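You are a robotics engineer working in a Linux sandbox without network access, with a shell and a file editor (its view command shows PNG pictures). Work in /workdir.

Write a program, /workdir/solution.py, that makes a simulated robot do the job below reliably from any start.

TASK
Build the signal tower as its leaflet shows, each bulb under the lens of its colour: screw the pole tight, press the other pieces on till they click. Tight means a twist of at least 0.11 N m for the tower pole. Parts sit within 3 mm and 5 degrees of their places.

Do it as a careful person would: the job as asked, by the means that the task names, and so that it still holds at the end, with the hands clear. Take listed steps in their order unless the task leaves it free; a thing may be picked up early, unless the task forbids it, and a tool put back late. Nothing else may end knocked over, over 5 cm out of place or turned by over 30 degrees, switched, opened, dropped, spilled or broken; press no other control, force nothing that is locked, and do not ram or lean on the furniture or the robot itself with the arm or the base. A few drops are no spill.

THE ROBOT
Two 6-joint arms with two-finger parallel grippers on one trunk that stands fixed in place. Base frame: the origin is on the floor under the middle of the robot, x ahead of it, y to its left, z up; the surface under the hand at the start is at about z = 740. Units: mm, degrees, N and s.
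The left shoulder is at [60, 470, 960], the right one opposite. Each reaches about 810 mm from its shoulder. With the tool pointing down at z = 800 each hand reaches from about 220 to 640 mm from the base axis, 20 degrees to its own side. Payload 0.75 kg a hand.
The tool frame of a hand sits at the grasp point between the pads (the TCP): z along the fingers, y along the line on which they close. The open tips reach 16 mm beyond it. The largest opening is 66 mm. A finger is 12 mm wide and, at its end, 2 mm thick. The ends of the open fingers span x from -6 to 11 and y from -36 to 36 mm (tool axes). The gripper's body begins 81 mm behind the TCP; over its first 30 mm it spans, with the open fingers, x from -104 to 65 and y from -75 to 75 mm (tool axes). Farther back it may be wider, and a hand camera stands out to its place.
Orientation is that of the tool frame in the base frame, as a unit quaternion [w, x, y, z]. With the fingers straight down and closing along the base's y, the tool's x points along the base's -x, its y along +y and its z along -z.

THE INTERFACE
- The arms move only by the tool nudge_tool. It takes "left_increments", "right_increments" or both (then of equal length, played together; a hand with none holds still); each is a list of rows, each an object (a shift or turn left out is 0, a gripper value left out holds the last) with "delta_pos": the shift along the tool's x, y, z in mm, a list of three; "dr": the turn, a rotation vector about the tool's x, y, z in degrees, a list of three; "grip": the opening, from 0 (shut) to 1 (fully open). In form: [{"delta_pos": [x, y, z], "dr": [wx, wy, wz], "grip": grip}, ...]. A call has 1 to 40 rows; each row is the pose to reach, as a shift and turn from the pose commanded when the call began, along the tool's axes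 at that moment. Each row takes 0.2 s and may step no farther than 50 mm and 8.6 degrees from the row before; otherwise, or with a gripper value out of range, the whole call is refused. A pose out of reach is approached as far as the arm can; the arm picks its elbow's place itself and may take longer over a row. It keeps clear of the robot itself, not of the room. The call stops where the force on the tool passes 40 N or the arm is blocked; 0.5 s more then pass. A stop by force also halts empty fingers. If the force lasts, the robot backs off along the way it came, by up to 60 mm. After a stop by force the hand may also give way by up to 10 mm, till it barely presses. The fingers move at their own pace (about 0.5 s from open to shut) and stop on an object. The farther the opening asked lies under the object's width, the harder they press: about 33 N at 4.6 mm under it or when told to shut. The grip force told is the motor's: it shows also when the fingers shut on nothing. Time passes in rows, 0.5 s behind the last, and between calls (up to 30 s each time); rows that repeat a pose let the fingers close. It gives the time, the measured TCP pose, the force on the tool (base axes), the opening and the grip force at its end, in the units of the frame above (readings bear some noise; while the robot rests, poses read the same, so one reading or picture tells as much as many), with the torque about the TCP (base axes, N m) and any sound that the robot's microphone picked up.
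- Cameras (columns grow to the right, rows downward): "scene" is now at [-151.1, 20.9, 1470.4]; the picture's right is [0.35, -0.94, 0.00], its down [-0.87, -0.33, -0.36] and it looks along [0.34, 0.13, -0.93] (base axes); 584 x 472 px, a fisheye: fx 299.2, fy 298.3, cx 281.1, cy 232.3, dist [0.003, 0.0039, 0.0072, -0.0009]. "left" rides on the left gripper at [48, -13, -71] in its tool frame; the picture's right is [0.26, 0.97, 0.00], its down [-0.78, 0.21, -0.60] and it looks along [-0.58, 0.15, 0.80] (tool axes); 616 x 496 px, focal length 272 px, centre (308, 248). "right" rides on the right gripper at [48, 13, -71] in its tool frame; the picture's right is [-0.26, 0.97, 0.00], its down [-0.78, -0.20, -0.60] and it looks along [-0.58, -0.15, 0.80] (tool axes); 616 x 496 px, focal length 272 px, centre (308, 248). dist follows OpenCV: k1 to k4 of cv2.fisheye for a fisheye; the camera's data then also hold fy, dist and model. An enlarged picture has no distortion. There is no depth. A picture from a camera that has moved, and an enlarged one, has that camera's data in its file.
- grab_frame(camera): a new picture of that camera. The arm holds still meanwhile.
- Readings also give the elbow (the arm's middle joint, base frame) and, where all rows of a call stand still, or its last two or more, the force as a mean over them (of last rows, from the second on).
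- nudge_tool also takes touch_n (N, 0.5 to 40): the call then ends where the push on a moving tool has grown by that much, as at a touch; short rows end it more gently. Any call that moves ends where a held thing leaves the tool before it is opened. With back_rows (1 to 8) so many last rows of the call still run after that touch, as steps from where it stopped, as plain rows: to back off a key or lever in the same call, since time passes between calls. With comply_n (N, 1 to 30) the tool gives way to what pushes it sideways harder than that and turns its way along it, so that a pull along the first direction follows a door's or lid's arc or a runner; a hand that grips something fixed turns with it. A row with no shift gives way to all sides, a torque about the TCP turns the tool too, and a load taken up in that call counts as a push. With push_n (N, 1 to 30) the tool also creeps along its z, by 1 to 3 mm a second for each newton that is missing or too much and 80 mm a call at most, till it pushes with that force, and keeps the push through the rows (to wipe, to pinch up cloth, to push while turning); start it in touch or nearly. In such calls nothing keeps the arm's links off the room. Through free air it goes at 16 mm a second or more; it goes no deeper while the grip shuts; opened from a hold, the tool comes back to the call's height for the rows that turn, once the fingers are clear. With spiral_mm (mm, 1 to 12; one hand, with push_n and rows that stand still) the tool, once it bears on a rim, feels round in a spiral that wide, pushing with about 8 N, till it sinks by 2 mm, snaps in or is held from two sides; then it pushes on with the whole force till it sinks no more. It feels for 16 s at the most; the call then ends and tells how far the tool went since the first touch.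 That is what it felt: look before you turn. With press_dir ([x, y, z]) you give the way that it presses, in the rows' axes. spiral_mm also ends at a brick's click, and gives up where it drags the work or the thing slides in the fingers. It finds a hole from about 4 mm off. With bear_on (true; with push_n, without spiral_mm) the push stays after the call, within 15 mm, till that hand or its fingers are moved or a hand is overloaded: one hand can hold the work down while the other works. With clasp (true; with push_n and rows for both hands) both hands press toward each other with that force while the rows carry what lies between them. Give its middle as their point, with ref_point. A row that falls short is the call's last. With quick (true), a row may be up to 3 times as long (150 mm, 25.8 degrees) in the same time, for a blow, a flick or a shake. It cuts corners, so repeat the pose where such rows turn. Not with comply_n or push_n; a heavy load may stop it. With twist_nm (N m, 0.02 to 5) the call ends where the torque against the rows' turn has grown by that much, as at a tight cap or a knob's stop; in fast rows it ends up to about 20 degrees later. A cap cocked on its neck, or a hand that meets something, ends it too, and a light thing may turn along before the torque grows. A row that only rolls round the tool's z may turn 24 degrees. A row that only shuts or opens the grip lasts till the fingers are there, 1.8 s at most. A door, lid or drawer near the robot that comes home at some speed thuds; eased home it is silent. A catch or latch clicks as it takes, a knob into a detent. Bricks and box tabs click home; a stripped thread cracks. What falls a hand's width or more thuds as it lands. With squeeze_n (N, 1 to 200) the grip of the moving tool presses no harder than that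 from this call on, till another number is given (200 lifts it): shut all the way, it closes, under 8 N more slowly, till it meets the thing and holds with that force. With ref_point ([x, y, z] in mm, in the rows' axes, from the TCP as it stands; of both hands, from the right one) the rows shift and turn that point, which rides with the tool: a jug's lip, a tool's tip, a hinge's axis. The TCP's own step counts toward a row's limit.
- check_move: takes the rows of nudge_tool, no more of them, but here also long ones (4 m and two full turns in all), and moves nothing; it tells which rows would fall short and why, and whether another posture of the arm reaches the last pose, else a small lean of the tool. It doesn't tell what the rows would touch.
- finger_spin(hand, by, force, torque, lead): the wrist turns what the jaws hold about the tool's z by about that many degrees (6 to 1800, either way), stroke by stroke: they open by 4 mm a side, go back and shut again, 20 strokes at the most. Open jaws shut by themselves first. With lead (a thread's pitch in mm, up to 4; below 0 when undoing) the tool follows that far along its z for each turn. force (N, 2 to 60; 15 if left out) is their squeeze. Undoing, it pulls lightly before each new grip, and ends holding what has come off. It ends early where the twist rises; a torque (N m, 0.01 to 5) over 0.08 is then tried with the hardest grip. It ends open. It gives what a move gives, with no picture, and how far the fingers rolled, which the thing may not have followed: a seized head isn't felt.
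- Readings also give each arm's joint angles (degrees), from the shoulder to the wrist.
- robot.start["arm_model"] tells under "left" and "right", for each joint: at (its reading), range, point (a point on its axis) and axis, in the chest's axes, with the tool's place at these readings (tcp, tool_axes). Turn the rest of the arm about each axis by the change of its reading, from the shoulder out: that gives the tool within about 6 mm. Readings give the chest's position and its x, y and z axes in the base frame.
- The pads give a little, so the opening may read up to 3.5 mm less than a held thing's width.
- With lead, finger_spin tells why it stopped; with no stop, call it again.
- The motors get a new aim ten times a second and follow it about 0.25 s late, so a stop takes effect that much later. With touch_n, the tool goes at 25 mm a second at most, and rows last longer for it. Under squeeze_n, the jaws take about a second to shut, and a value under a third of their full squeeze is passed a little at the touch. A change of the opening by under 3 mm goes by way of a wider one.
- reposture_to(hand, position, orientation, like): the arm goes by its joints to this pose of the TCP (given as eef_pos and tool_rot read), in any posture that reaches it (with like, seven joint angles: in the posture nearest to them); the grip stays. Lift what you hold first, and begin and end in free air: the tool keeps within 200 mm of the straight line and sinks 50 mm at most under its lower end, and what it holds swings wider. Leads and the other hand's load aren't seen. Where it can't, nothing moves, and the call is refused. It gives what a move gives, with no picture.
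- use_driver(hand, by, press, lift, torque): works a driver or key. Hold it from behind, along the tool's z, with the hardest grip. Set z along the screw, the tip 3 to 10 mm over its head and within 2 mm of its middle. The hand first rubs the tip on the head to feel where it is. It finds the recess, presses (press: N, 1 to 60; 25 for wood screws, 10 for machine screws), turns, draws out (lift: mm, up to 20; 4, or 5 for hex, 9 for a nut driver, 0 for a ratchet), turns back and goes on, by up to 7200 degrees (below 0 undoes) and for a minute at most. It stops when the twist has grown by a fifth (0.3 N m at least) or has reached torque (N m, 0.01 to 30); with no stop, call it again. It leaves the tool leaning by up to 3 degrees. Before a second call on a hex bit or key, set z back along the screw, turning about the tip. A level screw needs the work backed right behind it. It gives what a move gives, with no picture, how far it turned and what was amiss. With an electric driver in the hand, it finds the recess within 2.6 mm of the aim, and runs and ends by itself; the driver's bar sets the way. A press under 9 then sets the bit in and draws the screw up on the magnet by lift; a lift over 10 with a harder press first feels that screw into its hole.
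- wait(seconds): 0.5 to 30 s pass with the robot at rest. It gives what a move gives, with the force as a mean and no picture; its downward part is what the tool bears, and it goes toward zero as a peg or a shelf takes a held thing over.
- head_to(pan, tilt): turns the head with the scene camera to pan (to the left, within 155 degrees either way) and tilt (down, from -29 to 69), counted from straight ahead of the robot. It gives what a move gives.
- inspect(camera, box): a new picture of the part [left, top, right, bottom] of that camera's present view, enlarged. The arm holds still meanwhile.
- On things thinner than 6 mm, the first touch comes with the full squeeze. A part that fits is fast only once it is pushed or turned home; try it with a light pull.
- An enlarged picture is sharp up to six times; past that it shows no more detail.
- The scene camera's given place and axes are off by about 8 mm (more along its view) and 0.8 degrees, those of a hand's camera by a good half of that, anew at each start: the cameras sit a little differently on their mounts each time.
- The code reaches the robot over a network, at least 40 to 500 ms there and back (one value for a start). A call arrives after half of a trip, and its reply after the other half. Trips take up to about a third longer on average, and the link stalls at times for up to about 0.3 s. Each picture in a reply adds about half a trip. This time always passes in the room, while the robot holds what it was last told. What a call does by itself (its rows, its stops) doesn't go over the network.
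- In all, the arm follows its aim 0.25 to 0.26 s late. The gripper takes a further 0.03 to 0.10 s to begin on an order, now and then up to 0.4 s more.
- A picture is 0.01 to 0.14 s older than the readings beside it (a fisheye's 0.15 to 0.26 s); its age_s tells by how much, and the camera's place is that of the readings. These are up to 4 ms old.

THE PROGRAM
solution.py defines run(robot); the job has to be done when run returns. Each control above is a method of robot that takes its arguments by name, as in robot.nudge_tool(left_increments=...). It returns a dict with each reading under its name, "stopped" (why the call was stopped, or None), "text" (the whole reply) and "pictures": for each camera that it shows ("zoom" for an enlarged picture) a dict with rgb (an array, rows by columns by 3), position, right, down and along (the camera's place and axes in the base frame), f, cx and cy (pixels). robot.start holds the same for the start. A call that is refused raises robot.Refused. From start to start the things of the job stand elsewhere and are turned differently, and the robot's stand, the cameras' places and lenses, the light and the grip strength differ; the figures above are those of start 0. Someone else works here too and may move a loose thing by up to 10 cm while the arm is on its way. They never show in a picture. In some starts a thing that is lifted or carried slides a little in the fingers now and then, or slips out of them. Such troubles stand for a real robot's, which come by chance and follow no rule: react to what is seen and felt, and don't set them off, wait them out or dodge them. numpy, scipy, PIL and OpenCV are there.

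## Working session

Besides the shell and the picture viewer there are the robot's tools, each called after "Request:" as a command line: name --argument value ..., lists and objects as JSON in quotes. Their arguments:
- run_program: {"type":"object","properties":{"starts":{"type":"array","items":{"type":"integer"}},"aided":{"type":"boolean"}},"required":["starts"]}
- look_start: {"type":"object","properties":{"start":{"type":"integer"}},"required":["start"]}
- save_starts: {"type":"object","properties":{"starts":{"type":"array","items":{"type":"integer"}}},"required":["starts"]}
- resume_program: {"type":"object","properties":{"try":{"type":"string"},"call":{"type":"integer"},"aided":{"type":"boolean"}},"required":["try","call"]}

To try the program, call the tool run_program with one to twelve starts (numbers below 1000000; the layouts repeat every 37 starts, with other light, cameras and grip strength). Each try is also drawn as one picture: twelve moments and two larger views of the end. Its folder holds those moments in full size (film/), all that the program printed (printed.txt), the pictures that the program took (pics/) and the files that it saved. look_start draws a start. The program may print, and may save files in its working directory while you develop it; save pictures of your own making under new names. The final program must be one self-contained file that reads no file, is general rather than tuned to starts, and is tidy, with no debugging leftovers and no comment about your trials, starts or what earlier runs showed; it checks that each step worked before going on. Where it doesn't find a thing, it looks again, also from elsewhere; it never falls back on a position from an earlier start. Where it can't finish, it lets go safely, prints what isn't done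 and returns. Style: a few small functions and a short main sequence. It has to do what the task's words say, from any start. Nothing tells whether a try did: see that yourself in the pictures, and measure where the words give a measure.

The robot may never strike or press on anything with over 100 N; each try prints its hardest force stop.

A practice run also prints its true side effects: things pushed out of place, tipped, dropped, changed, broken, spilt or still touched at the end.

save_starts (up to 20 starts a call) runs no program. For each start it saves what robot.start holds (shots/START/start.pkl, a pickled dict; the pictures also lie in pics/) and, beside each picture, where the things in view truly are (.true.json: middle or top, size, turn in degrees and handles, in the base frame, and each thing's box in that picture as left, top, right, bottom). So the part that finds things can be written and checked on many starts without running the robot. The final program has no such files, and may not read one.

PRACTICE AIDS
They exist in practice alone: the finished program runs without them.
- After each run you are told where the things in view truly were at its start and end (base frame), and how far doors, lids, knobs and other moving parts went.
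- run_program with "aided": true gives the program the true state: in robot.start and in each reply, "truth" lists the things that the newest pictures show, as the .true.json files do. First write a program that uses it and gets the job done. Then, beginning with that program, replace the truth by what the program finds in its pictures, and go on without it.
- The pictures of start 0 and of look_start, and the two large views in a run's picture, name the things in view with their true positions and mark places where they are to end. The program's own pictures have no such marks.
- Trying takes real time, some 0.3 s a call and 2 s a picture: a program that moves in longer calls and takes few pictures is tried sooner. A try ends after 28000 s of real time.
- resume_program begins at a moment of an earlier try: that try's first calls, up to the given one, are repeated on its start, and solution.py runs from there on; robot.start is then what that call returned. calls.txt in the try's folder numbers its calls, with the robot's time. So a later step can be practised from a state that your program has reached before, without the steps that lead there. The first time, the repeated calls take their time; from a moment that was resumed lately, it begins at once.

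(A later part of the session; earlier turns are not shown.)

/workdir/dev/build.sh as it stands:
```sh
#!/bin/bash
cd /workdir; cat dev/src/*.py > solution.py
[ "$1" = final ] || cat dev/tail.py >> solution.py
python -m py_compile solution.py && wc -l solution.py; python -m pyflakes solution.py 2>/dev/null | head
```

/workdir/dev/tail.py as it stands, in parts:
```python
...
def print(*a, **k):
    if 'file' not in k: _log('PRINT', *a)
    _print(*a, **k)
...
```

View /workdir/pics/a.png

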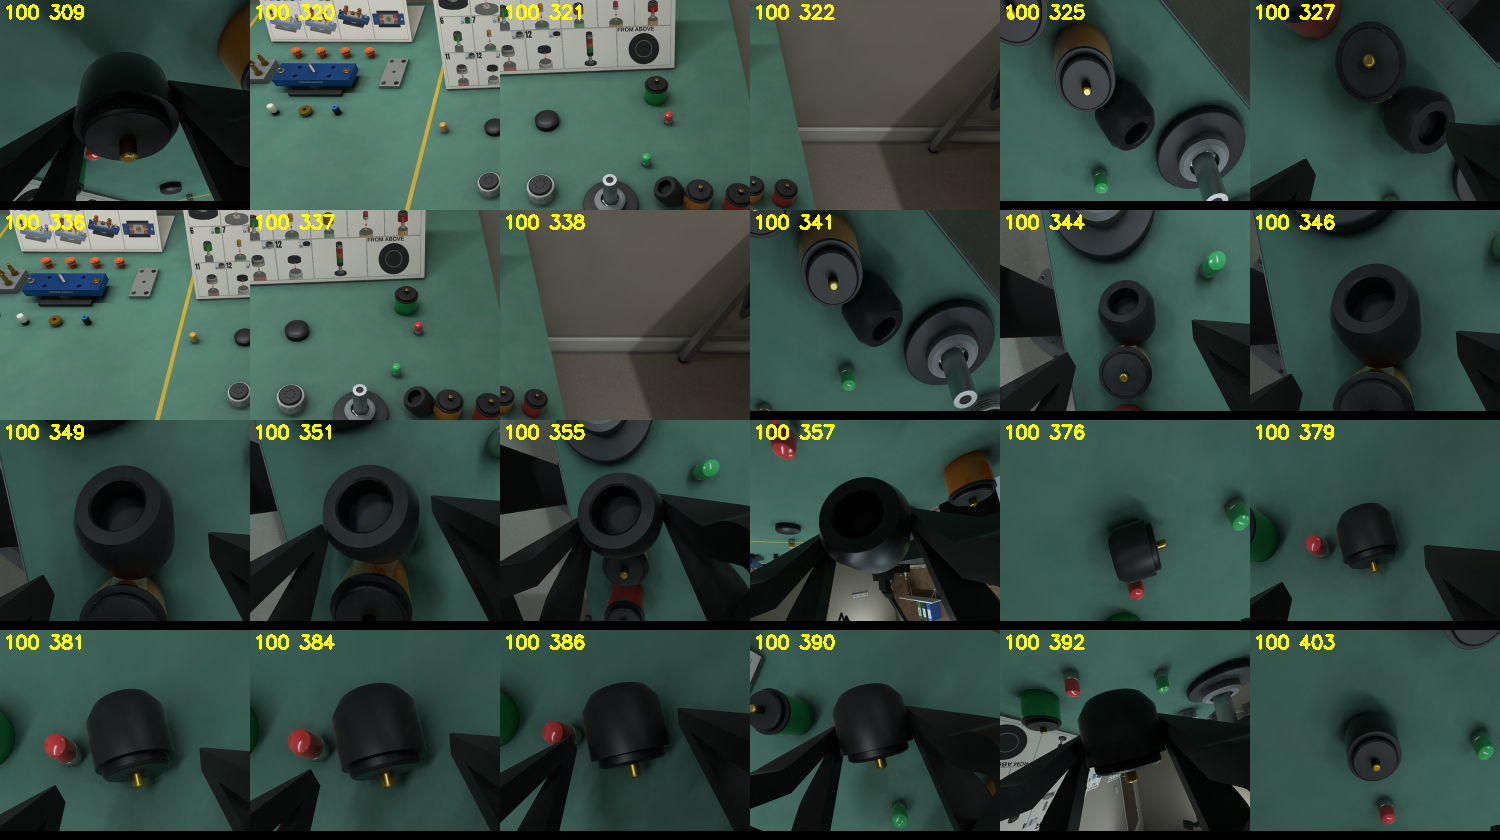

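Request:
run_program --starts '[112,113,114,115,116,117,118,119,120,121,122,123]' --aided false

```text
start 112: the program ran to its end; ended at 1160 s after 556 calls; force stops 0; side effects: none; picture: runs/038_start112/film.png
truly, at the start (base frame, mm): foot collar middle [609.0, 142.0, 747.0], turned -144.0 degrees; tower pole middle [420.0, -120.0, 772.0], turned 143.0 degrees; terminal housing middle [486.0, -58.0, 765.0], turned 0.0 degrees; green bulb middle [468.0, -127.0, 754.0], turned 24.0 degrees; green lens middle [521.0, 353.0, 767.0], turned 15.0 degrees; amber bulb middle [707.0, 211.0, 754.0], turned -66.0 degrees; amber lens middle [556.0, -160.0, 767.0], turned 137.0 degrees; red bulb middle [480.0, 150.0, 754.0], turned 82.0 degrees; red lens middle [466.0, -206.0, 767.0], turned -107.0 degrees; tower buzzer middle [681.0, -219.0, 756.0], turned 98.0 degrees; top cover middle [426.0, 26.0, 748.0], turned -132.0 degrees
truly, at the end (base frame, mm): foot collar middle [418.0, 45.0, 761.0], turned -174.0 degrees; tower pole middle [419.0, 45.0, 796.0], turned 157.0 degrees; terminal housing middle [419.0, 45.0, 840.0], turned 10.0 degrees; green lens middle [419.0, 45.0, 878.0], turned -20.0 degrees; amber bulb middle [419.0, 45.0, 910.0], turned -93.0 degrees; amber lens middle [419.0, 45.0, 918.0], turned 85.0 degrees; red bulb middle [419.0, 45.0, 950.0], turned 69.0 degrees; red lens middle [419.0, 45.0, 958.0], turned -71.0 degrees; tower buzzer middle [419.0, 45.0, 987.0], turned 131.0 degrees; top cover middle [419.0, 45.0, 1005.0], turned -131.0 degrees
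The signal tower is built.

start 113: the program ran to its end; ended at 829 s after 440 calls; force stops 0; side effects: none; picture: runs/038_start113/film.png
truly, at the start (base frame, mm): foot collar middle [344.0, 198.0, 747.0], turned 39.0 degrees; tower pole middle [507.0, 282.0, 772.0], turned 157.0 degrees; terminal housing middle [361.0, -94.0, 765.0], turned -73.0 degrees; green bulb middle [270.0, -125.0, 754.0], turned -99.0 degrees; green lens middle [584.0, 342.0, 767.0], turned -154.0 degrees; amber bulb middle [292.0, 70.0, 754.0], turned -62.0 degrees; amber lens middle [537.0, -131.0, 767.0], turned 162.0 degrees; red bulb middle [298.0, 314.0, 754.0], turned -68.0 degrees; red lens middle [548.0, 142.0, 767.0], turned -120.0 degrees; tower buzzer middle [513.0, -33.0, 756.0], turned 98.0 degrees; top cover middle [327.0, 2.0, 748.0], turned 110.0 degrees; tower foot middle [430.0, 75.0, 758.0], turned -90.0 degrees
truly, at the end (base frame, mm): foot collar middle [410.0, 43.0, 761.0], turned 29.0 degrees; tower pole middle [409.0, 43.0, 796.0], turned 127.0 degrees; terminal housing middle [409.0, 43.0, 840.0], turned -70.0 degrees; green lens middle [409.0, 43.0, 878.0], turned 167.0 degrees; amber bulb middle [409.0, 43.0, 910.0], turned -54.0 degrees; amber lens middle [409.0, 43.0, 918.0], turned -177.0 degrees; red bulb middle [409.0, 43.0, 950.0], turned -132.0 degrees; red lens middle [409.0, 43.0, 958.0], turned -137.0 degrees; tower buzzer middle [409.0, 43.0, 987.0], turned 111.0 degrees; top cover middle [409.0, 43.0, 1005.0], turned 137.0 degrees
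The signal tower is built.

start 114: the program ran to its end; ended at 951 s after 489 calls; force stops 0; side effects: none; picture: runs/038_start114/film.png
truly, at the start (base frame, mm): foot collar middle [337.0, 239.0, 747.0], turned 10.0 degrees; tower pole middle [632.0, -292.0, 772.0], turned 143.0 degrees; terminal housing middle [343.0, -112.0, 765.0], turned 69.0 degrees; green bulb middle [354.0, -20.0, 754.0], turned 78.0 degrees; green lens middle [375.0, 99.0, 767.0], turned -177.0 degrees; amber lens middle [494.0, -209.0, 767.0], turned -97.0 degrees; red bulb middle [485.0, 200.0, 754.0], turned 90.0 degrees; red lens middle [317.0, -308.0, 767.0], turned 100.0 degrees; tower buzzer middle [393.0, -212.0, 756.0], turned -3.0 degrees; top cover middle [551.0, 103.0, 748.0], turned -25.0 degrees; tower foot middle [480.0, -75.0, 758.0], turned -90.0 degrees; signal tower leaflet middle [728.0, 36.0, 873.0], turned -95.0 degrees; hose coupling middle [580.0, 465.0, 752.0], turned -90.0 degrees; clamp plate middle [730.0, 355.0, 744.0], turned 0.0 degrees
truly, at the end (base frame, mm): foot collar middle [308.0, 17.0, 761.0], turned -17.0 degrees; tower pole middle [307.0, 17.0, 796.0], turned -179.0 degrees; terminal housing middle [307.0, 17.0, 840.0], turned 81.0 degrees; green bulb middle [307.0, 17.0, 870.0], turned -119.0 degrees; green lens middle [307.0, 17.0, 878.0], turned -158.0 degrees; amber lens middle [307.0, 17.0, 918.0], turned -64.0 degrees; red bulb middle [307.0, 17.0, 950.0], turned 60.0 degrees; red lens middle [307.0, 17.0, 958.0], turned 133.0 degrees; tower buzzer middle [307.0, 17.0, 987.0], turned 23.0 degrees; top cover middle [307.0, 17.0, 1005.0], turned -36.0 degrees; hose coupling middle [580.0, 465.0,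 752.0], turned -90.0 degrees
The signal tower is built.

start 115: the program ran to its end; ended at 996 s after 465 calls; force stops 0; side effects: none; picture: runs/038_start115/film.png
truly, at the start (base frame, mm): foot collar middle [503.0, -190.0, 747.0], turned 139.0 degrees; tower pole middle [465.0, -266.0, 772.0], turned 171.0 degrees; terminal housing middle [310.0, 13.0, 765.0], turned 134.0 degrees; green bulb middle [345.0, -59.0, 754.0], turned -90.0 degrees; green lens middle [480.0, 89.0, 767.0], turned -146.0 degrees; amber bulb middle [300.0, -230.0, 754.0], turned -78.0 degrees; amber lens middle [301.0, -296.0, 767.0], turned 101.0 degrees; red bulb middle [468.0, 155.0, 754.0], turned -175.0 degrees; red lens middle [403.0, -194.0, 767.0], turned 180.0 degrees; tower buzzer middle [302.0, -139.0, 756.0], turned -91.0 degrees; top cover middle [338.0, 143.0, 748.0], turned -36.0 degrees; tower foot middle [430.0, -75.0, 758.0], turned -90.0 degrees
truly, at the end (base frame, mm): foot collar middle [411.0, -35.0, 761.0], turned 165.0 degrees; tower pole middle [410.0, -36.0, 796.0], turned -142.0 degrees; terminal housing middle [410.0, -36.0, 840.0], turned 139.0 degrees; green bulb middle [410.0, -36.0, 870.0], turned -62.0 degrees; green lens middle [410.0, -36.0, 878.0], turned -162.0 degrees; amber lens middle [410.0, -36.0, 918.0], turned 117.0 degrees; red bulb middle [410.0, -36.0, 950.0], turned 163.0 degrees; red lens middle [410.0, -36.0, 958.0], turned -168.0 degrees; tower buzzer middle [410.0, -36.0, 987.0], turned -95.0 degrees; top cover middle [410.0, -36.0, 1005.0], turned -53.0 degrees; hose coupling middle [530.0, 465.0, 752.0], turned -90.0 degrees
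The signal tower is built.

start 116: the program ran to its end; ended at 986 s after 478 calls; force stops 0; side effects: none; picture: runs/038_start116/film.png
truly, at the start (base frame, mm): foot collar middle [355.0, 354.0, 747.0], turned -114.0 degrees; tower pole middle [385.0, -46.0, 772.0], turned 31.0 degrees; terminal housing middle [495.0, 270.0, 765.0], turned 134.0 degrees; green bulb middle [354.0, -156.0, 754.0], turned -176.0 degrees; green lens middle [298.0, 148.0, 767.0], turned 58.0 degrees; amber bulb middle [422.0, 183.0, 754.0], turned 139.0 degrees; amber lens middle [451.0, -208.0, 767.0], turned -141.0 degrees; red bulb middle [399.0, 104.0, 754.0], turned 98.0 degrees; red lens middle [330.0, 46.0, 767.0], turned -133.0 degrees; tower buzzer middle [455.0, -124.0, 756.0], turned 158.0 degrees; top cover middle [520.0, 160.0, 748.0], turned -76.0 degrees; tower foot middle [480.0, 25.0, 758.0], turned -90.0 degrees; hose coupling middle [580.0, 565.0, 752.0], turned -90.0 degrees
truly, at the end (base frame, mm): foot collar middle [322.0, 39.0, 761.0], turned -158.0 degrees; tower pole middle [321.0, 39.0, 796.0], turned 19.0 degrees; terminal housing middle [321.0, 39.0, 840.0], turned 100.0 degrees; green lens middle [321.0, 39.0, 878.0], turned 130.0 degrees; amber bulb middle [321.0, 39.0, 910.0], turned 121.0 degrees; amber lens middle [321.0, 39.0, 918.0], turned -108.0 degrees; red bulb middle [321.0, 39.0, 950.0], turned 132.0 degrees; red lens middle [321.0, 39.0, 958.0], turned -178.0 degrees; tower buzzer middle [321.0, 39.0, 987.0], turned -179.0 degrees; top cover middle [321.0, 39.0, 1005.0], turned -100.0 degrees; hose coupling middle [580.0, 565.0, 752.0], turned -90.0 degrees
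The signal tower is built.

start 117: the program ran to its end; ended at 958 s after 479 calls; force stops 0; side effects: none; picture: runs/038_start117/film.png
truly, at the start (base frame, mm): foot collar middle [521.0, 233.0, 747.0], turned 180.0 degrees; tower pole middle [305.0, -329.0, 772.0], turned 142.0 degrees; terminal housing middle [278.0, 57.0, 765.0], turned 50.0 degrees; green bulb middle [300.0, -50.0, 754.0], turned 66.0 degrees; green lens middle [343.0, 180.0, 767.0], turned -49.0 degrees; amber bulb middle [511.0, 146.0, 754.0], turned -70.0 degrees; amber lens middle [403.0, -257.0, 767.0], turned -103.0 degrees; red bulb middle [345.0, 105.0, 754.0], turned -161.0 degrees; red lens middle [493.0, -195.0, 767.0], turned -13.0 degrees; tower buzzer middle [538.0, 41.0, 756.0], turned 150.0 degrees; top cover middle [442.0, 38.0, 748.0], turned 2.0 degrees; tower foot middle [430.0, -75.0, 758.0], turned -90.0 degrees; hose coupling middle [530.0, 465.0, 752.0], turned -90.0 degrees; clamp plate middle [680.0, 355.0, 744.0], turned 0.0 degrees; signal tower leaflet middle [718.0, -80.0, 873.0], turned -98.0 degrees
truly, at the end (base frame, mm): foot collar middle [371.0, -31.0, 761.0], turned 148.0 degrees; tower pole middle [371.0, -31.0, 796.0], turned 164.0 degrees; terminal housing middle [371.0, -31.0, 840.0], turned 84.0 degrees; green lens middle [371.0, -31.0, 878.0], turned -60.0 degrees; amber bulb middle [371.0, -31.0, 910.0], turned -95.0 degrees; amber lens middle [371.0, -31.0, 918.0], turned -82.0 degrees; red bulb middle [371.0, -31.0, 950.0], turned -165.0 degrees; red lens middle [371.0, -31.0, 958.0], turned 8.0 degrees; tower buzzer middle [371.0, -31.0, 987.0], turned 133.0 degrees; top cover middle [371.0, -31.0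, 1005.0], turned 24.0 degrees; hose coupling middle [530.0, 465.0, 752.0], turned -90.0 degrees
The signal tower is built.

start 118: the program ran to its end; ended at 933 s after 474 calls; force stops 0; side effects: none; picture: runs/038_start118/film.png
truly, at the start (base frame, mm): foot collar middle [413.0, 232.0, 747.0], turned 159.0 degrees; tower pole middle [432.0, -126.0, 772.0], turned 144.0 degrees; terminal housing middle [327.0, 325.0, 765.0], turned 161.0 degrees; green bulb middle [329.0, -180.0, 754.0], turned -43.0 degrees; green lens middle [530.0, 131.0, 767.0], turned 128.0 degrees; amber bulb middle [330.0, 407.0, 754.0], turned 109.0 degrees; amber lens middle [506.0, 283.0, 767.0], turned 150.0 degrees; red lens middle [281.0, -96.0, 767.0], turned 43.0 degrees; tower buzzer middle [397.0, -25.0, 756.0], turned -137.0 degrees; top cover middle [290.0, 154.0, 748.0], turned -64.0 degrees; tower foot middle [430.0, 75.0, 758.0], turned -90.0 degrees; hose coupling middle [530.0, 615.0, 752.0], turned -90.0 degrees; signal tower leaflet middle [702.0, 157.0, 873.0], turned -97.0 degrees
truly, at the end (base frame, mm): foot collar middle [285.0, 37.0, 761.0], turned 94.0 degrees; tower pole middle [283.0, 36.0, 796.0], turned 146.0 degrees; terminal housing middle [283.0, 36.0, 840.0], turned 157.0 degrees; green lens middle [283.0, 36.0, 878.0], turned 104.0 degrees; amber bulb middle [283.0, 36.0, 910.0], turned 13.0 degrees; amber lens middle [283.0, 36.0, 918.0], turned 109.0 degrees; red lens middle [283.0, 36.0, 958.0], turned 34.0 degrees; tower buzzer middle [283.0, 36.0, 987.0], turned -124.0 degrees; top cover middle [283.0, 36.0, 1005.0], turned -72.0 degrees; hose coupling middle [530.0, 615.0, 752.0], turned -90.0 degrees
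The signal tower is built.

start 119: the program ran to its end; ended at 881 s after 464 calls; force stops 0; side effects: none; picture: runs/038_start119/film.png
truly, at the start (base frame, mm): foot collar middle [376.0, -42.0, 747.0], turned -27.0 degrees; tower pole middle [610.0, -221.0, 772.0], turned -47.0 degrees; terminal housing middle [526.0, 147.0, 765.0], turned -152.0 degrees; green bulb middle [317.0, -329.0, 754.0], turned 35.0 degrees; green lens middle [444.0, 59.0, 767.0], turned -8.0 degrees; amber bulb middle [278.0, -113.0, 754.0], turned 77.0 degrees; amber lens middle [333.0, -229.0, 767.0], turned 13.0 degrees; red bulb middle [532.0, 3.0, 754.0], turned -59.0 degrees; red lens middle [571.0, -294.0, 767.0], turned -98.0 degrees; tower buzzer middle [445.0, -283.0, 756.0], turned -161.0 degrees; top cover middle [441.0, 255.0, 748.0], turned 46.0 degrees; tower foot middle [480.0, -125.0, 758.0], turned -90.0 degrees
truly, at the end (base frame, mm): foot collar middle [339.0, -7.0, 761.0], turned 134.0 degrees; tower pole middle [339.0, -7.0, 796.0], turned -20.0 degrees; terminal housing middle [339.0, -7.0, 840.0], turned -177.0 degrees; green lens middle [339.0, -7.0, 878.0], turned -7.0 degrees; amber bulb middle [339.0, -7.0, 910.0], turned 121.0 degrees; amber lens middle [339.0, -7.0, 918.0], turned 31.0 degrees; red bulb middle [339.0, -7.0, 950.0], turned -45.0 degrees; red lens middle [339.0, -7.0, 958.0], turned -58.0 degrees; tower buzzer middle [339.0, -7.0, 987.0], turned -128.0 degrees; top cover middle [339.0, -7.0, 1005.0], turned 13.0 degrees; hose coupling middle [580.0, 415.0, 752.0], turned -90.0 degrees
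The signal tower is built.

start 120: the program ran to its end; ended at 1050 s after 472 calls; force stops 0; side effects: none; picture: runs/038_start120/film.png
truly, at the start (base frame, mm): foot collar middle [515.0, 281.0, 747.0], turned -160.0 degrees; tower pole middle [433.0, 15.0, 772.0], turned -120.0 degrees; terminal housing middle [408.0, 141.0, 765.0], turned -171.0 degrees; green bulb middle [482.0, -183.0, 754.0], turned -10.0 degrees; green lens middle [341.0, 210.0, 767.0], turned -92.0 degrees; amber bulb middle [438.0, -46.0, 754.0], turned -166.0 degrees; amber lens middle [552.0, -232.0, 767.0], turned 83.0 degrees; red bulb middle [358.0, 70.0, 754.0], turned -177.0 degrees; red lens middle [391.0, -270.0, 767.0], turned 175.0 degrees; tower buzzer middle [514.0, 106.0, 756.0], turned 70.0 degrees; top cover middle [600.0, 104.0, 748.0], turned -148.0 degrees; tower foot middle [530.0, -75.0, 758.0], turned -90.0 degrees
truly, at the end (base frame, mm): foot collar middle [364.0, -54.0, 761.0], turned 153.0 degrees; tower pole middle [365.0, -54.0, 796.0], turned -127.0 degrees; terminal housing middle [365.0, -54.0, 840.0], turned 172.0 degrees; green lens middle [365.0, -54.0, 878.0], turned -109.0 degrees; amber bulb middle [365.0, -54.0, 910.0], turned 125.0 degrees; amber lens middle [365.0, -54.0, 918.0], turned 111.0 degrees; red bulb middle [365.0, -54.0, 950.0], turned 176.0 degrees; red lens middle [365.0, -54.0, 958.0], turned -163.0 degrees; tower buzzer middle [365.0, -54.0, 987.0], turned 49.0 degrees; top cover middle [365.0, -54.0, 1005.0], turned -174.0 degrees
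The signal tower is built.

start 121: the program ran to its end; ended at 985 s after 534 calls; force stops 0; side effects: none; picture: runs/038_start121/film.png
truly, at the start (base frame, mm): foot collar middle [462.0, 236.0, 747.0], turned -128.0 degrees; tower pole middle [395.0, -172.0, 772.0], turned 29.0 degrees; terminal housing middle [364.0, 152.0, 765.0], turned 37.0 degrees; green bulb middle [487.0, -147.0, 754.0], turned 179.0 degrees; green lens middle [595.0, 251.0, 767.0], turned 109.0 degrees; amber bulb middle [393.0, -234.0, 754.0], turned -148.0 degrees; amber lens middle [568.0, -154.0, 767.0], turned 172.0 degrees; red bulb middle [586.0, -76.0, 754.0], turned 178.0 degrees; red lens middle [383.0, -32.0, 767.0], turned -152.0 degrees; tower buzzer middle [301.0, -39.0, 756.0], turned -107.0 degrees; top cover middle [495.0, 99.0, 748.0], turned 134.0 degrees; tower foot middle [480.0, -25.0, 758.0], turned -90.0 degrees; clamp plate middle [730.0, 405.0, 744.0], turned 0.0 degrees
truly, at the end (base frame, mm): foot collar middle [386.0, 16.0, 761.0], turned -161.0 degrees; tower pole middle [385.0, 15.0, 796.0], turned -26.0 degrees; terminal housing middle [385.0, 15.0, 840.0], turned 26.0 degrees; green lens middle [385.0, 15.0, 878.0], turned 71.0 degrees; amber lens middle [385.0, 15.0, 918.0], turned -161.0 degrees; red lens middle [385.0, 15.0, 958.0], turned 174.0 degrees; tower buzzer middle [385.0, 15.0, 987.0], turned -142.0 degrees; top cover middle [385.0, 15.0, 1005.0], turned 118.0 degrees
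The signal tower is built.

start 122: the program ran to its end; ended at 1128 s after 521 calls; force stops 1, the hardest at 40 N; side effects: none; picture: runs/038_start122/film.png
truly, at the start (base frame, mm): foot collar middle [322.0, 64.0, 747.0], turned 58.0 degrees; tower pole middle [324.0, -312.0, 772.0], turned -102.0 degrees; terminal housing middle [473.0, 106.0, 765.0], turned 157.0 degrees; green bulb middle [382.0, -237.0, 754.0], turned -70.0 degrees; green lens middle [610.0, 156.0, 767.0], turned -133.0 degrees; amber bulb middle [385.0, -105.0, 754.0], turned 36.0 degrees; amber lens middle [574.0, -236.0, 767.0], turned -29.0 degrees; red bulb middle [358.0, -48.0, 754.0], turned -4.0 degrees; red lens middle [315.0, -223.0, 767.0], turned -167.0 degrees; tower buzzer middle [571.0, 25.0, 756.0], turned -173.0 degrees; top cover middle [598.0, -125.0, 748.0], turned 161.0 degrees; tower foot middle [480.0, -125.0, 758.0], turned -90.0 degrees; signal tower leaflet middle [772.0, -144.0, 873.0], turned -98.0 degrees
truly, at the end (base frame, mm): foot collar middle [398.0, 37.0, 761.0], turned 69.0 degrees; tower pole middle [397.0, 37.0, 796.0], turned -89.0 degrees; terminal housing middle [397.0, 37.0, 840.0], turned -135.0 degrees; green bulb middle [397.0, 37.0, 870.0], turned -161.0 degrees; green lens middle [397.0, 37.0, 878.0], turned -154.0 degrees; amber bulb middle [397.0, 37.0, 910.0], turned 16.0 degrees; amber lens middle [397.0, 37.0, 918.0], turned -1.0 degrees; red bulb middle [397.0, 37.0, 950.0], turned 24.0 degrees; red lens middle [397.0, 37.0, 958.0], turned 174.0 degrees; tower buzzer middle [397.0, 37.0, 987.0], turned -168.0 degrees; top cover middle [397.0, 37.0, 1005.0], turned -179.0 degrees
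The signal tower is built.

start 123: the program ran to its end; ended at 1047 s after 562 calls; force stops 0; side effects: none; picture: runs/038_start123/film.png
truly, at the start (base frame, mm): foot collar middle [299.0, 47.0, 747.0], turned 56.0 degrees; tower pole middle [695.0, -135.0, 772.0], turned 170.0 degrees; terminal housing middle [450.0, -65.0, 765.0], turned -90.0 degrees; green bulb middle [514.0, -125.0, 754.0], turned -53.0 degrees; green lens middle [325.0, 173.0, 767.0], turned 8.0 degrees; amber bulb middle [390.0, -41.0, 754.0], turned 112.0 degrees; amber lens middle [572.0, -146.0, 767.0], turned -174.0 degrees; red bulb middle [329.0, 290.0, 754.0], turned -46.0 degrees; red lens middle [287.0, -168.0, 767.0], turned -144.0 degrees; tower buzzer middle [384.0, 83.0, 756.0], turned 174.0 degrees; top cover middle [493.0, 258.0, 748.0], turned 138.0 degrees; tower foot middle [480.0, 75.0, 758.0], turned -90.0 degrees; signal tower leaflet middle [654.0, 122.0, 873.0], turned -91.0 degrees
truly, at the end (base frame, mm): foot collar middle [323.0, -43.0, 761.0], turned 40.0 degrees; tower pole middle [324.0, -43.0, 796.0], turned 133.0 degrees; terminal housing middle [324.0, -43.0, 840.0], turned -92.0 degrees; green lens middle [324.0, -43.0, 878.0], turned -10.0 degrees; amber bulb middle [324.0, -43.0, 910.0], turned 180.0 degrees; amber lens middle [324.0, -43.0, 918.0], turned -177.0 degrees; red bulb middle [324.0, -43.0, 950.0], turned -74.0 degrees; red lens middle [324.0, -43.0, 958.0], turned -138.0 degrees; tower buzzer middle [324.0, -43.0, 987.0], turned 146.0 degrees; top cover middle [324.0, -43.0, 1005.0], turned 100.0 degrees; hose coupling middle [580.0, 615.0, 752.0], turned -90.0 degrees
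The signal tower is built.
```

```bash
cd /workdir && cmp solution.py runs/038_start122/solution.py && echo same && python - <<'E'
import glob,cv2,numpy as np
tiles=[]
for k in range(112,124):
    f=sorted(glob.glob(f'runs/038_start{k}/film/*.png'))[-1]
    im=cv2.imread(f); h,w=im.shape[:2]
    c=im[int(h*.15):int(h*.65),int(w*.27):int(w*.68)]
    c=cv2.resize(c,(330,325),interpolation=cv2.INTER_CUBIC); cv2.putText(c,str(k),(5,22),0,.7,(0,255,255),2); tiles.append(c)
cv2.imwrite('pics/ends038.png',np.vstack([np.hstack(tiles[i:i+4]) for i in (0,4,8)]))
E
cat runs/038_start122/printed.txt; awk '{print NF}' runs/038_start122/calls.txt | sort | uniq -c; awk 'NF>4' runs/038_start122/calls.txt | head; ls runs/038_start122/film; cat runs/038_start122/pics/005_zoom.json | head -c 600
```

```text
same
The signal tower is built.
    521 4
00_0s.png
01_54s.png
02_97s.png
03_124s.png
04_185s.png
05_267s.png
06_375s.png
07_520s.png
08_730s.png
09_854s.png
10_1004s.png
11_1128s.png
{"position": [-129.0, 0.2, 1486.9], "right": [0.0014, -1.0, 0.0], "down": [-0.82, -0.0011, -0.5723], "along": [0.5723, 0.0008, -0.82], "f": 912.8, "cx": 722.9, "cy": 395.2, "age_s": 0.207}
```

View /workdir/pics/ends038.png

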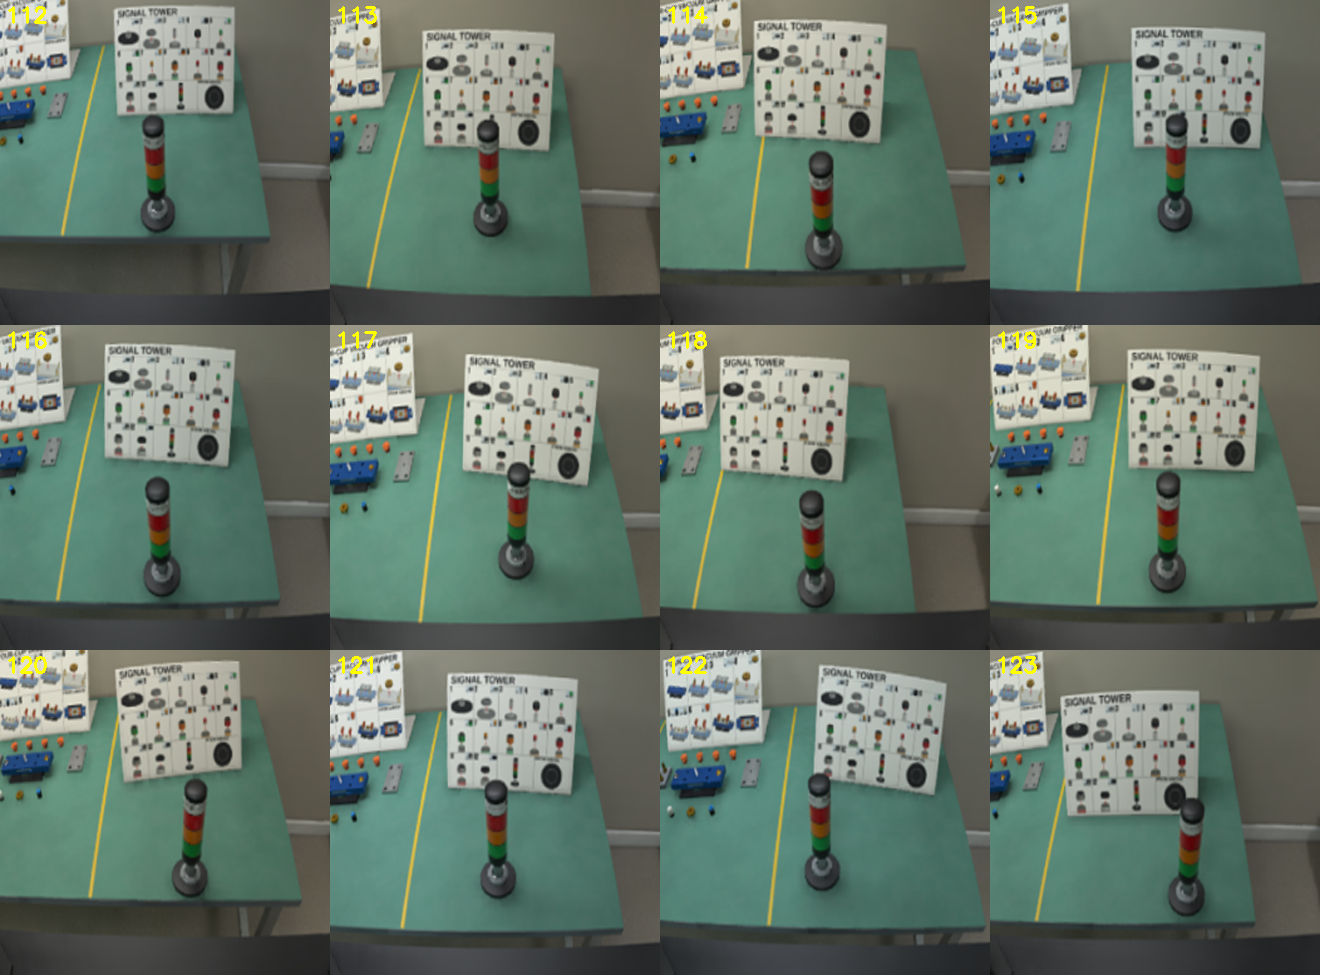

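View /workdir/runs/038_start122/film.png

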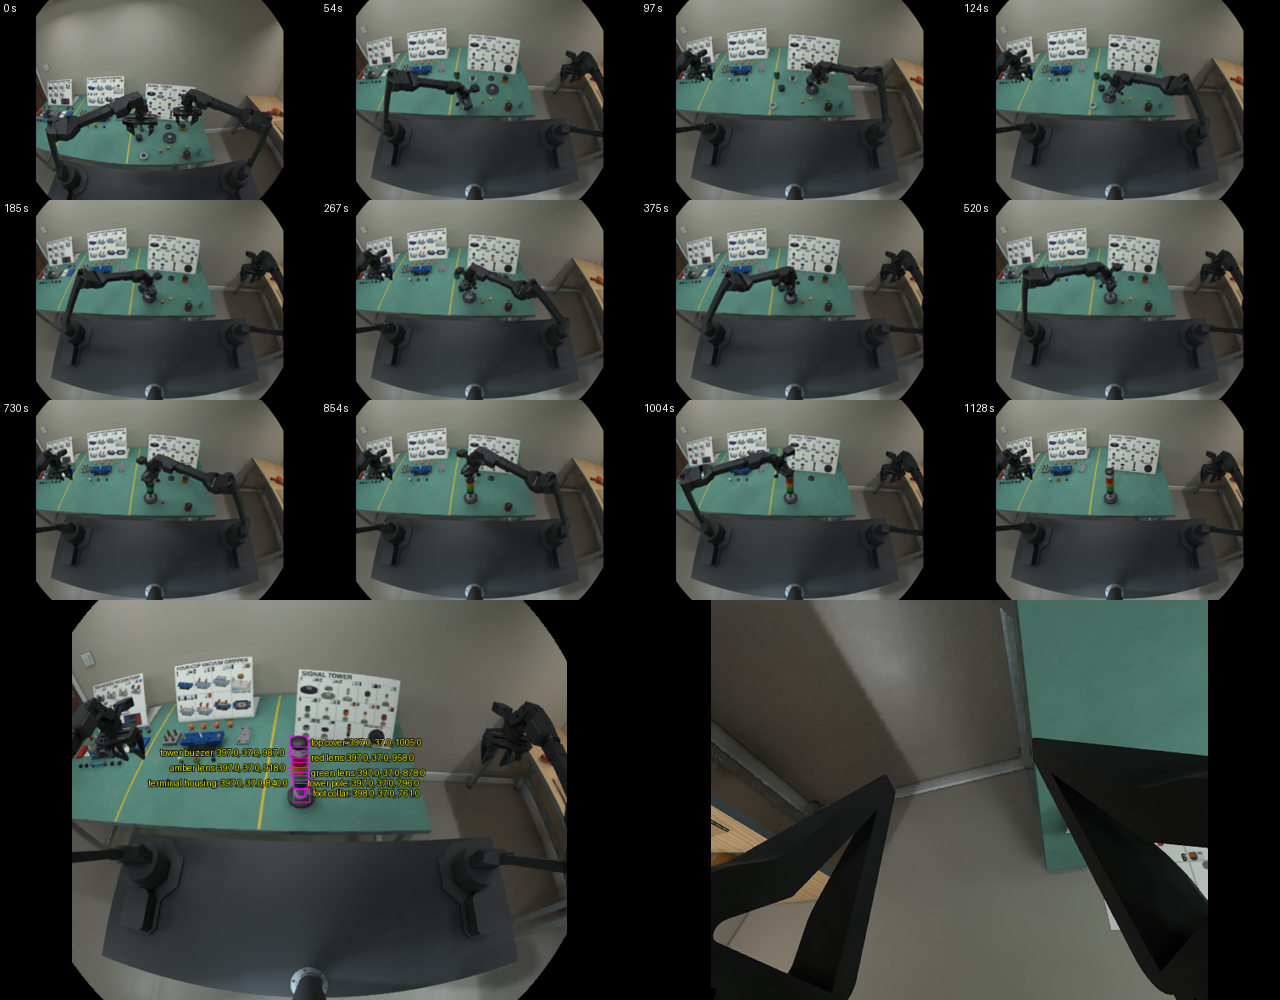

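```bash
cd /workdir && cp solution.py dev/final_038.py && dev/build.sh && cat dev/tail.py | head -70
```

```text
1718 solution.py


# ======== dev harness
import time as _time, traceback as _tb, pickle as _pk
cv2.setNumThreads(1)
np.set_printoptions(suppress=True, precision=1, linewidth=250)
_F = open('log.txt', 'w', buffering=1); _S = dict(n=0, t=0, truth={}, k=0, hand=None, bench=None)
_TN = {'foot': 'tower foot', 'collar': 'foot collar', 'pole': 'tower pole', 'housing': 'terminal housing', 'buzzer': 'tower buzzer', 'cover': 'top cover'}
def _log(*a): print('#%d t%.0f c%.0f' % (_S['n'], _S['t'], _time.process_time()), *a, file=_F)
_print = print
def print(*a, **k):
    if 'file' not in k: _log('PRINT', *a)
    _print(*a, **k)
def _tr(name):
    t = _S['truth'].get(_TN.get(name, name))
    return '' if not t else '%s(%d %d %d t%d)' % (name, *t['centre'][:2], t['foot_top_z'][0], t['tilt'])
class _Proxy:
    def __init__(s, r): s._r, s.start, s.Refused = r, r.start, r.Refused
    def __getattr__(s, name):
        def call(**kw):
            if _S['t'] > _S.get('limit', 2200): raise RuntimeError('dev time limit')
            try: r = getattr(s._r, name)(**kw)
            except s.Refused as e: _log('REFUSED', name, e); raise
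            _S['n'] += 1; _S['t'] = r.get('t', _S['t'])
            if r.get('pictures'): _S['truth'] = {t['name']: t for t in r.get('truth') or []}
            extra = [l[:200] for l in r['text'].split('\n') if l and not l.startswith(('t:', 'left_', 'right_', 'chest', 'head pan', 'left joints', 'right joints', 'stops so far'))]
            if (name == 'nudge_tool' and (extra or r['stopped'])) or 'heard' in r['text']: _log('   !!', name if name != 'nudge_tool' else '', (r['stopped'] or '')[:70], [e for e in extra if not e.startswith('stopped')])
            if name == 'nudge_tool': _S['reply'] = r
            if name == 'inspect' and kw['camera'] != 'scene':
                h = _S['hand']; e0, a0 = camera_of(h.lens); p0 = np.array(s.start[h.side + '_eef_pos']); R0 = Rotation.from_quat(np.roll(s.start[h.side + '_tool_rot'], -1)).as_matrix()
                e, a = camera_of(r['pictures']['zoom']); d = e - h.read[0] - h.read[1] @ R0.T @ (e0 - p0); w = turn_vector(a @ (h.read[1] @ R0.T @ a0).T)
                if np.linalg.norm(d) > 0.5 or np.linalg.norm(w) > 0.3: _log('   DRIFT', d, w)
            return r
        return call
_locate = locate
def locate(view, shape, base, axis, spread, tilt=3.0):
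    fit = _locate(view, shape, base, axis, spread, tilt)
    if _S.get('quiet'): return fit
    name = [p.name.split()[-1] for p in PARTS if p.shape is shape][:1] or ['tower']
    _S['k'] += 1; who = _S.get('part')
    _log('   fit', name[0], 'sc %.2f' % fit.score, 'moved', fit.base + pivot_height(shape) * fit.axis - base - pivot_height(shape) * axis, 'tilt %.1f' % angle_between(fit.axis, axis), 'base', fit.base, _tr('foot' if name[0] in ('tower', 'foot') else who if who and who.endswith(name[0]) else name[0]))
    im = getattr(view, '_im', None)
    if im is None: im = view._im = (255 * (view.rgb[..., ::-1] / 255.) ** 0.65).astype(np.uint8)
    P = shape.outline(fit.base, fit.axis, view.eye, 1.5)[0]; P = P[view.uncovered(P)]
    for u, v in view.pixels(P):
        if abs(u) < 3000 and abs(v) < 3000: cv2.circle(im, (int(u * 16), int(v * 16)), 12, (0, 255, 255) if name[0] in ('tower', 'foot') else (255, 0, 255), -1, cv2.LINE_AA, 4)
    cv2.putText(im, '#%d %.2f' % (_S['n'], fit.score), (4, 40 if name[0] in ('tower', 'foot') else 20), 0, 0.6, (0, 0, 255), 2)
    cv2.imwrite('fit%04d.jpg' % _S['n'], im, [cv2.IMWRITE_JPEG_QUALITY, 85])
    _VIEWS.append(dict(n=_S['n'], eye=view.eye, axes=view.axes, name=name[0], base=base, axis=axis, spread=spread, tilt=tilt, fit=tuple(fit), built=_S['bench'].built, pose=_S['hand'].pose, width=_S['hand'].width, part=who))
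    return fit
_VIEWS = []
_fit_at_rest = fit_at_rest
def fit_at_rest(view, shape, place):
    _S['quiet'] = True
    try: fit, axis = _fit_at_rest(view, shape, place)
    finally: _S['quiet'] = False
    im = (255 * (view.rgb[..., ::-1] / 255.) ** 0.7).astype(np.uint8)
    for u, v in view.pixels(shape.outline(fit.base, fit.axis, view.eye, 2)[0]): cv2.circle(im, (int(u), int(v)), 1, (255, 0, 255), -1)
    cv2.imwrite('rest%04d.jpg' % _S['n'], im)
    _log('REST sc %.2f' % fit.score, 'axis', axis, 'mid', fit.base + shape.height / 2 * fit.axis, _tr(_S['part']))
    return fit, axis
_find_parts = find_parts
def find_parts(view, maps, parts, suspects):
    _S['quiet'] = True
    try: found = _find_parts(view, maps, parts, suspects)
    finally: _S['quiet'] = False
    im = (255 * (view.rgb[..., ::-1] / 255.) ** 0.7).astype(np.uint8)
    for p in parts:
        if p.name in found:
            for u, v in view.pixels(p.shape.outline(p.shape.resting(*found[p.name]), found[p.name][1], view.eye, 2)[0]): cv2.circle(im, (int(u), int(v)), 1, (255, 0, 255), -1)
```

Request:
run_program --starts '[122]' --aided true

```text
start 122: the program ran to its end; ended at 1119 s after 515 calls; force stops 0; side effects: none; picture: runs/039_start122/film.png
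truly, at the start (base frame, mm): foot collar middle [322.0, 64.0, 747.0], turned 58.0 degrees; tower pole middle [324.0, -312.0, 772.0], turned -102.0 degrees; terminal housing middle [473.0, 106.0, 765.0], turned 157.0 degrees; green bulb middle [382.0, -237.0, 754.0], turned -70.0 degrees; green lens middle [610.0, 156.0, 767.0], turned -133.0 degrees; amber bulb middle [385.0, -105.0, 754.0], turned 36.0 degrees; amber lens middle [574.0, -236.0, 767.0], turned -29.0 degrees; red bulb middle [358.0, -48.0, 754.0], turned -4.0 degrees; red lens middle [315.0, -223.0, 767.0], turned -167.0 degrees; tower buzzer middle [571.0, 25.0, 756.0], turned -173.0 degrees; top cover middle [598.0, -125.0, 748.0], turned 161.0 degrees; tower foot middle [480.0, -125.0, 758.0], turned -90.0 degrees; signal tower leaflet middle [772.0, -144.0, 873.0], turned -98.0 degrees
truly, at the end (base frame, mm): foot collar middle [408.0, 41.0, 761.0], turned 51.0 degrees; tower pole middle [407.0, 40.0, 796.0], turned -110.0 degrees; terminal housing middle [407.0, 40.0, 840.0], turned -123.0 degrees; green bulb middle [407.0, 40.0, 870.0], turned -158.0 degrees; green lens middle [407.0, 40.0, 878.0], turned -154.0 degrees; amber bulb middle [407.0, 40.0, 910.0], turned 26.0 degrees; amber lens middle [407.0, 40.0, 918.0], turned 0.0 degrees; red bulb middle [407.0, 40.0, 950.0], turned -65.0 degrees; red lens middle [407.0, 40.0, 958.0], turned -129.0 degrees; tower buzzer middle [407.0, 40.0, 987.0], turned -168.0 degrees; top cover middle [407.0, 40.0, 1005.0], turned -177.0 degrees
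The signal tower is built.
```

```bash
cd /workdir && dev/build.sh final && cmp solution.py dev/final_038.py && echo restored && python - <<'E'
for run in ('038','039'):
    calls=[l.split() for l in open(f'runs/{run}_start122/calls.txt')]
    out=[];seq=[];t0=0
    for n,t,_,name in calls:
        t=float(t)
        if name=='nudge_tool': seq.append((int(n),round(t-t0,1)))
        else:
            if len(seq)>=5: out.append(f'{seq[0][0]}: '+' '.join(str(d) for _,d in seq))
            seq=[]
        t0=t
    print(run); print('\n'.join(o[:150] for o in out))
E
grep -n -E "STEP|mount|twist|PRINT" runs/039_start122/log.txt | cut -c1-130 | head -30
```

```text
1586 solution.py
restored
038
26: 3.0 2.3 1.5 1.4 1.5 1.4 1.5 1.0 3.0 2.2 6.3 4.7
46: 2.2 1.3 1.8 1.1 5.5 1.1 1.0 1.7 2.1 1.9
84: 3.0 1.1 2.0 2.1 6.1 6.5
123: 3.4 2.5 2.4 1.7 1.5 1.6 1.9 1.6
132: 2.7 1.2 1.7 2.0 6.0 5.3
145: 3.6 1.8 1.9 4.9 1.9 2.5 3.3 1.6 2.1 5.2 1.9 2.5 3.3 1.6 2.1 4.9 1.8 2.5 3.5 1.6 2.1 5.0 1.8 1.9 3.3 1.6 2.1 4.5 1.8 2.1 3.3 1.6 2.1 2.8 1.6 1.7 1
240: 3.2 1.5 1.0 2.1 2.0 6.2 6.0
256: 2.1 1.3 1.2 1.7 1.7
275: 2.7 1.4 1.1 1.9 2.1 6.1 5.3
304: 2.9 1.4 1.1 1.7 2.2 5.8 5.7
334: 2.8 1.4 1.1 1.8 2.1 4.1
366: 2.6 1.5 1.1 1.6 2.1 6.3
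400: 3.0 1.1 1.8 2.1 4.8
434: 3.6 2.5 2.5 1.6 1.5 1.0 1.7 2.1 6.0 4.7
468: 2.8 1.5 1.0 2.5 2.3 4.9 4.9
497: 2.9 1.1 1.7 2.0 6.1 7.1
039
26: 3.1 2.2 1.5 1.4 1.5 1.4 1.5 1.1 2.7 2.3 6.1 4.8
46: 2.2 1.8 1.1 5.5 1.0 1.7 2.1 2.0
85: 2.7 1.5 1.0 2.1 2.1 5.9 6.6
118: 2.6 1.5 1.0 1.7 2.0 6.2 5.3
135: 3.4 1.9 1.9 5.0 2.0 2.1 3.2 1.7 2.1 6.3 1.8 2.1 3.3 1.7 2.1 5.2 2.1 2.5 3.3 1.6 2.1 4.5 1.9 2.0 3.3 1.6 2.1 4.8 1.9 2.1 3.3 1.6 2.1 3.0 1.4 1.7 1
232: 2.8 1.4 1.5 1.6 1.7 1.4 2.5 2.1 6.5 5.9
251: 2.1 1.2 1.3 1.9 1.6
273: 3.5 2.5 2.4 1.7 1.4 1.3 1.8 2.1 5.8 5.3
304: 2.4 1.4 1.1 2.1 2.1 5.7 5.9
332: 2.9 1.4 1.1 1.8 2.1 4.2
366: 2.6 1.5 1.0 1.7 2.0 6.8
396: 2.7 1.2 1.6 2.1 4.8
432: 2.7 1.5 1.2 1.6 2.1 6.4 4.7
464: 2.9 1.4 1.1 2.5 2.1 5.0 5.1
493: 3.0 1.1 1.6 2.2 6.1 7.1
217:#168 t385 c46    !!  stopped in row 8 (left hand): the torque grew by the amount asked; the []
761:#514 t1112 c166 PRINT The signal tower is built.
```

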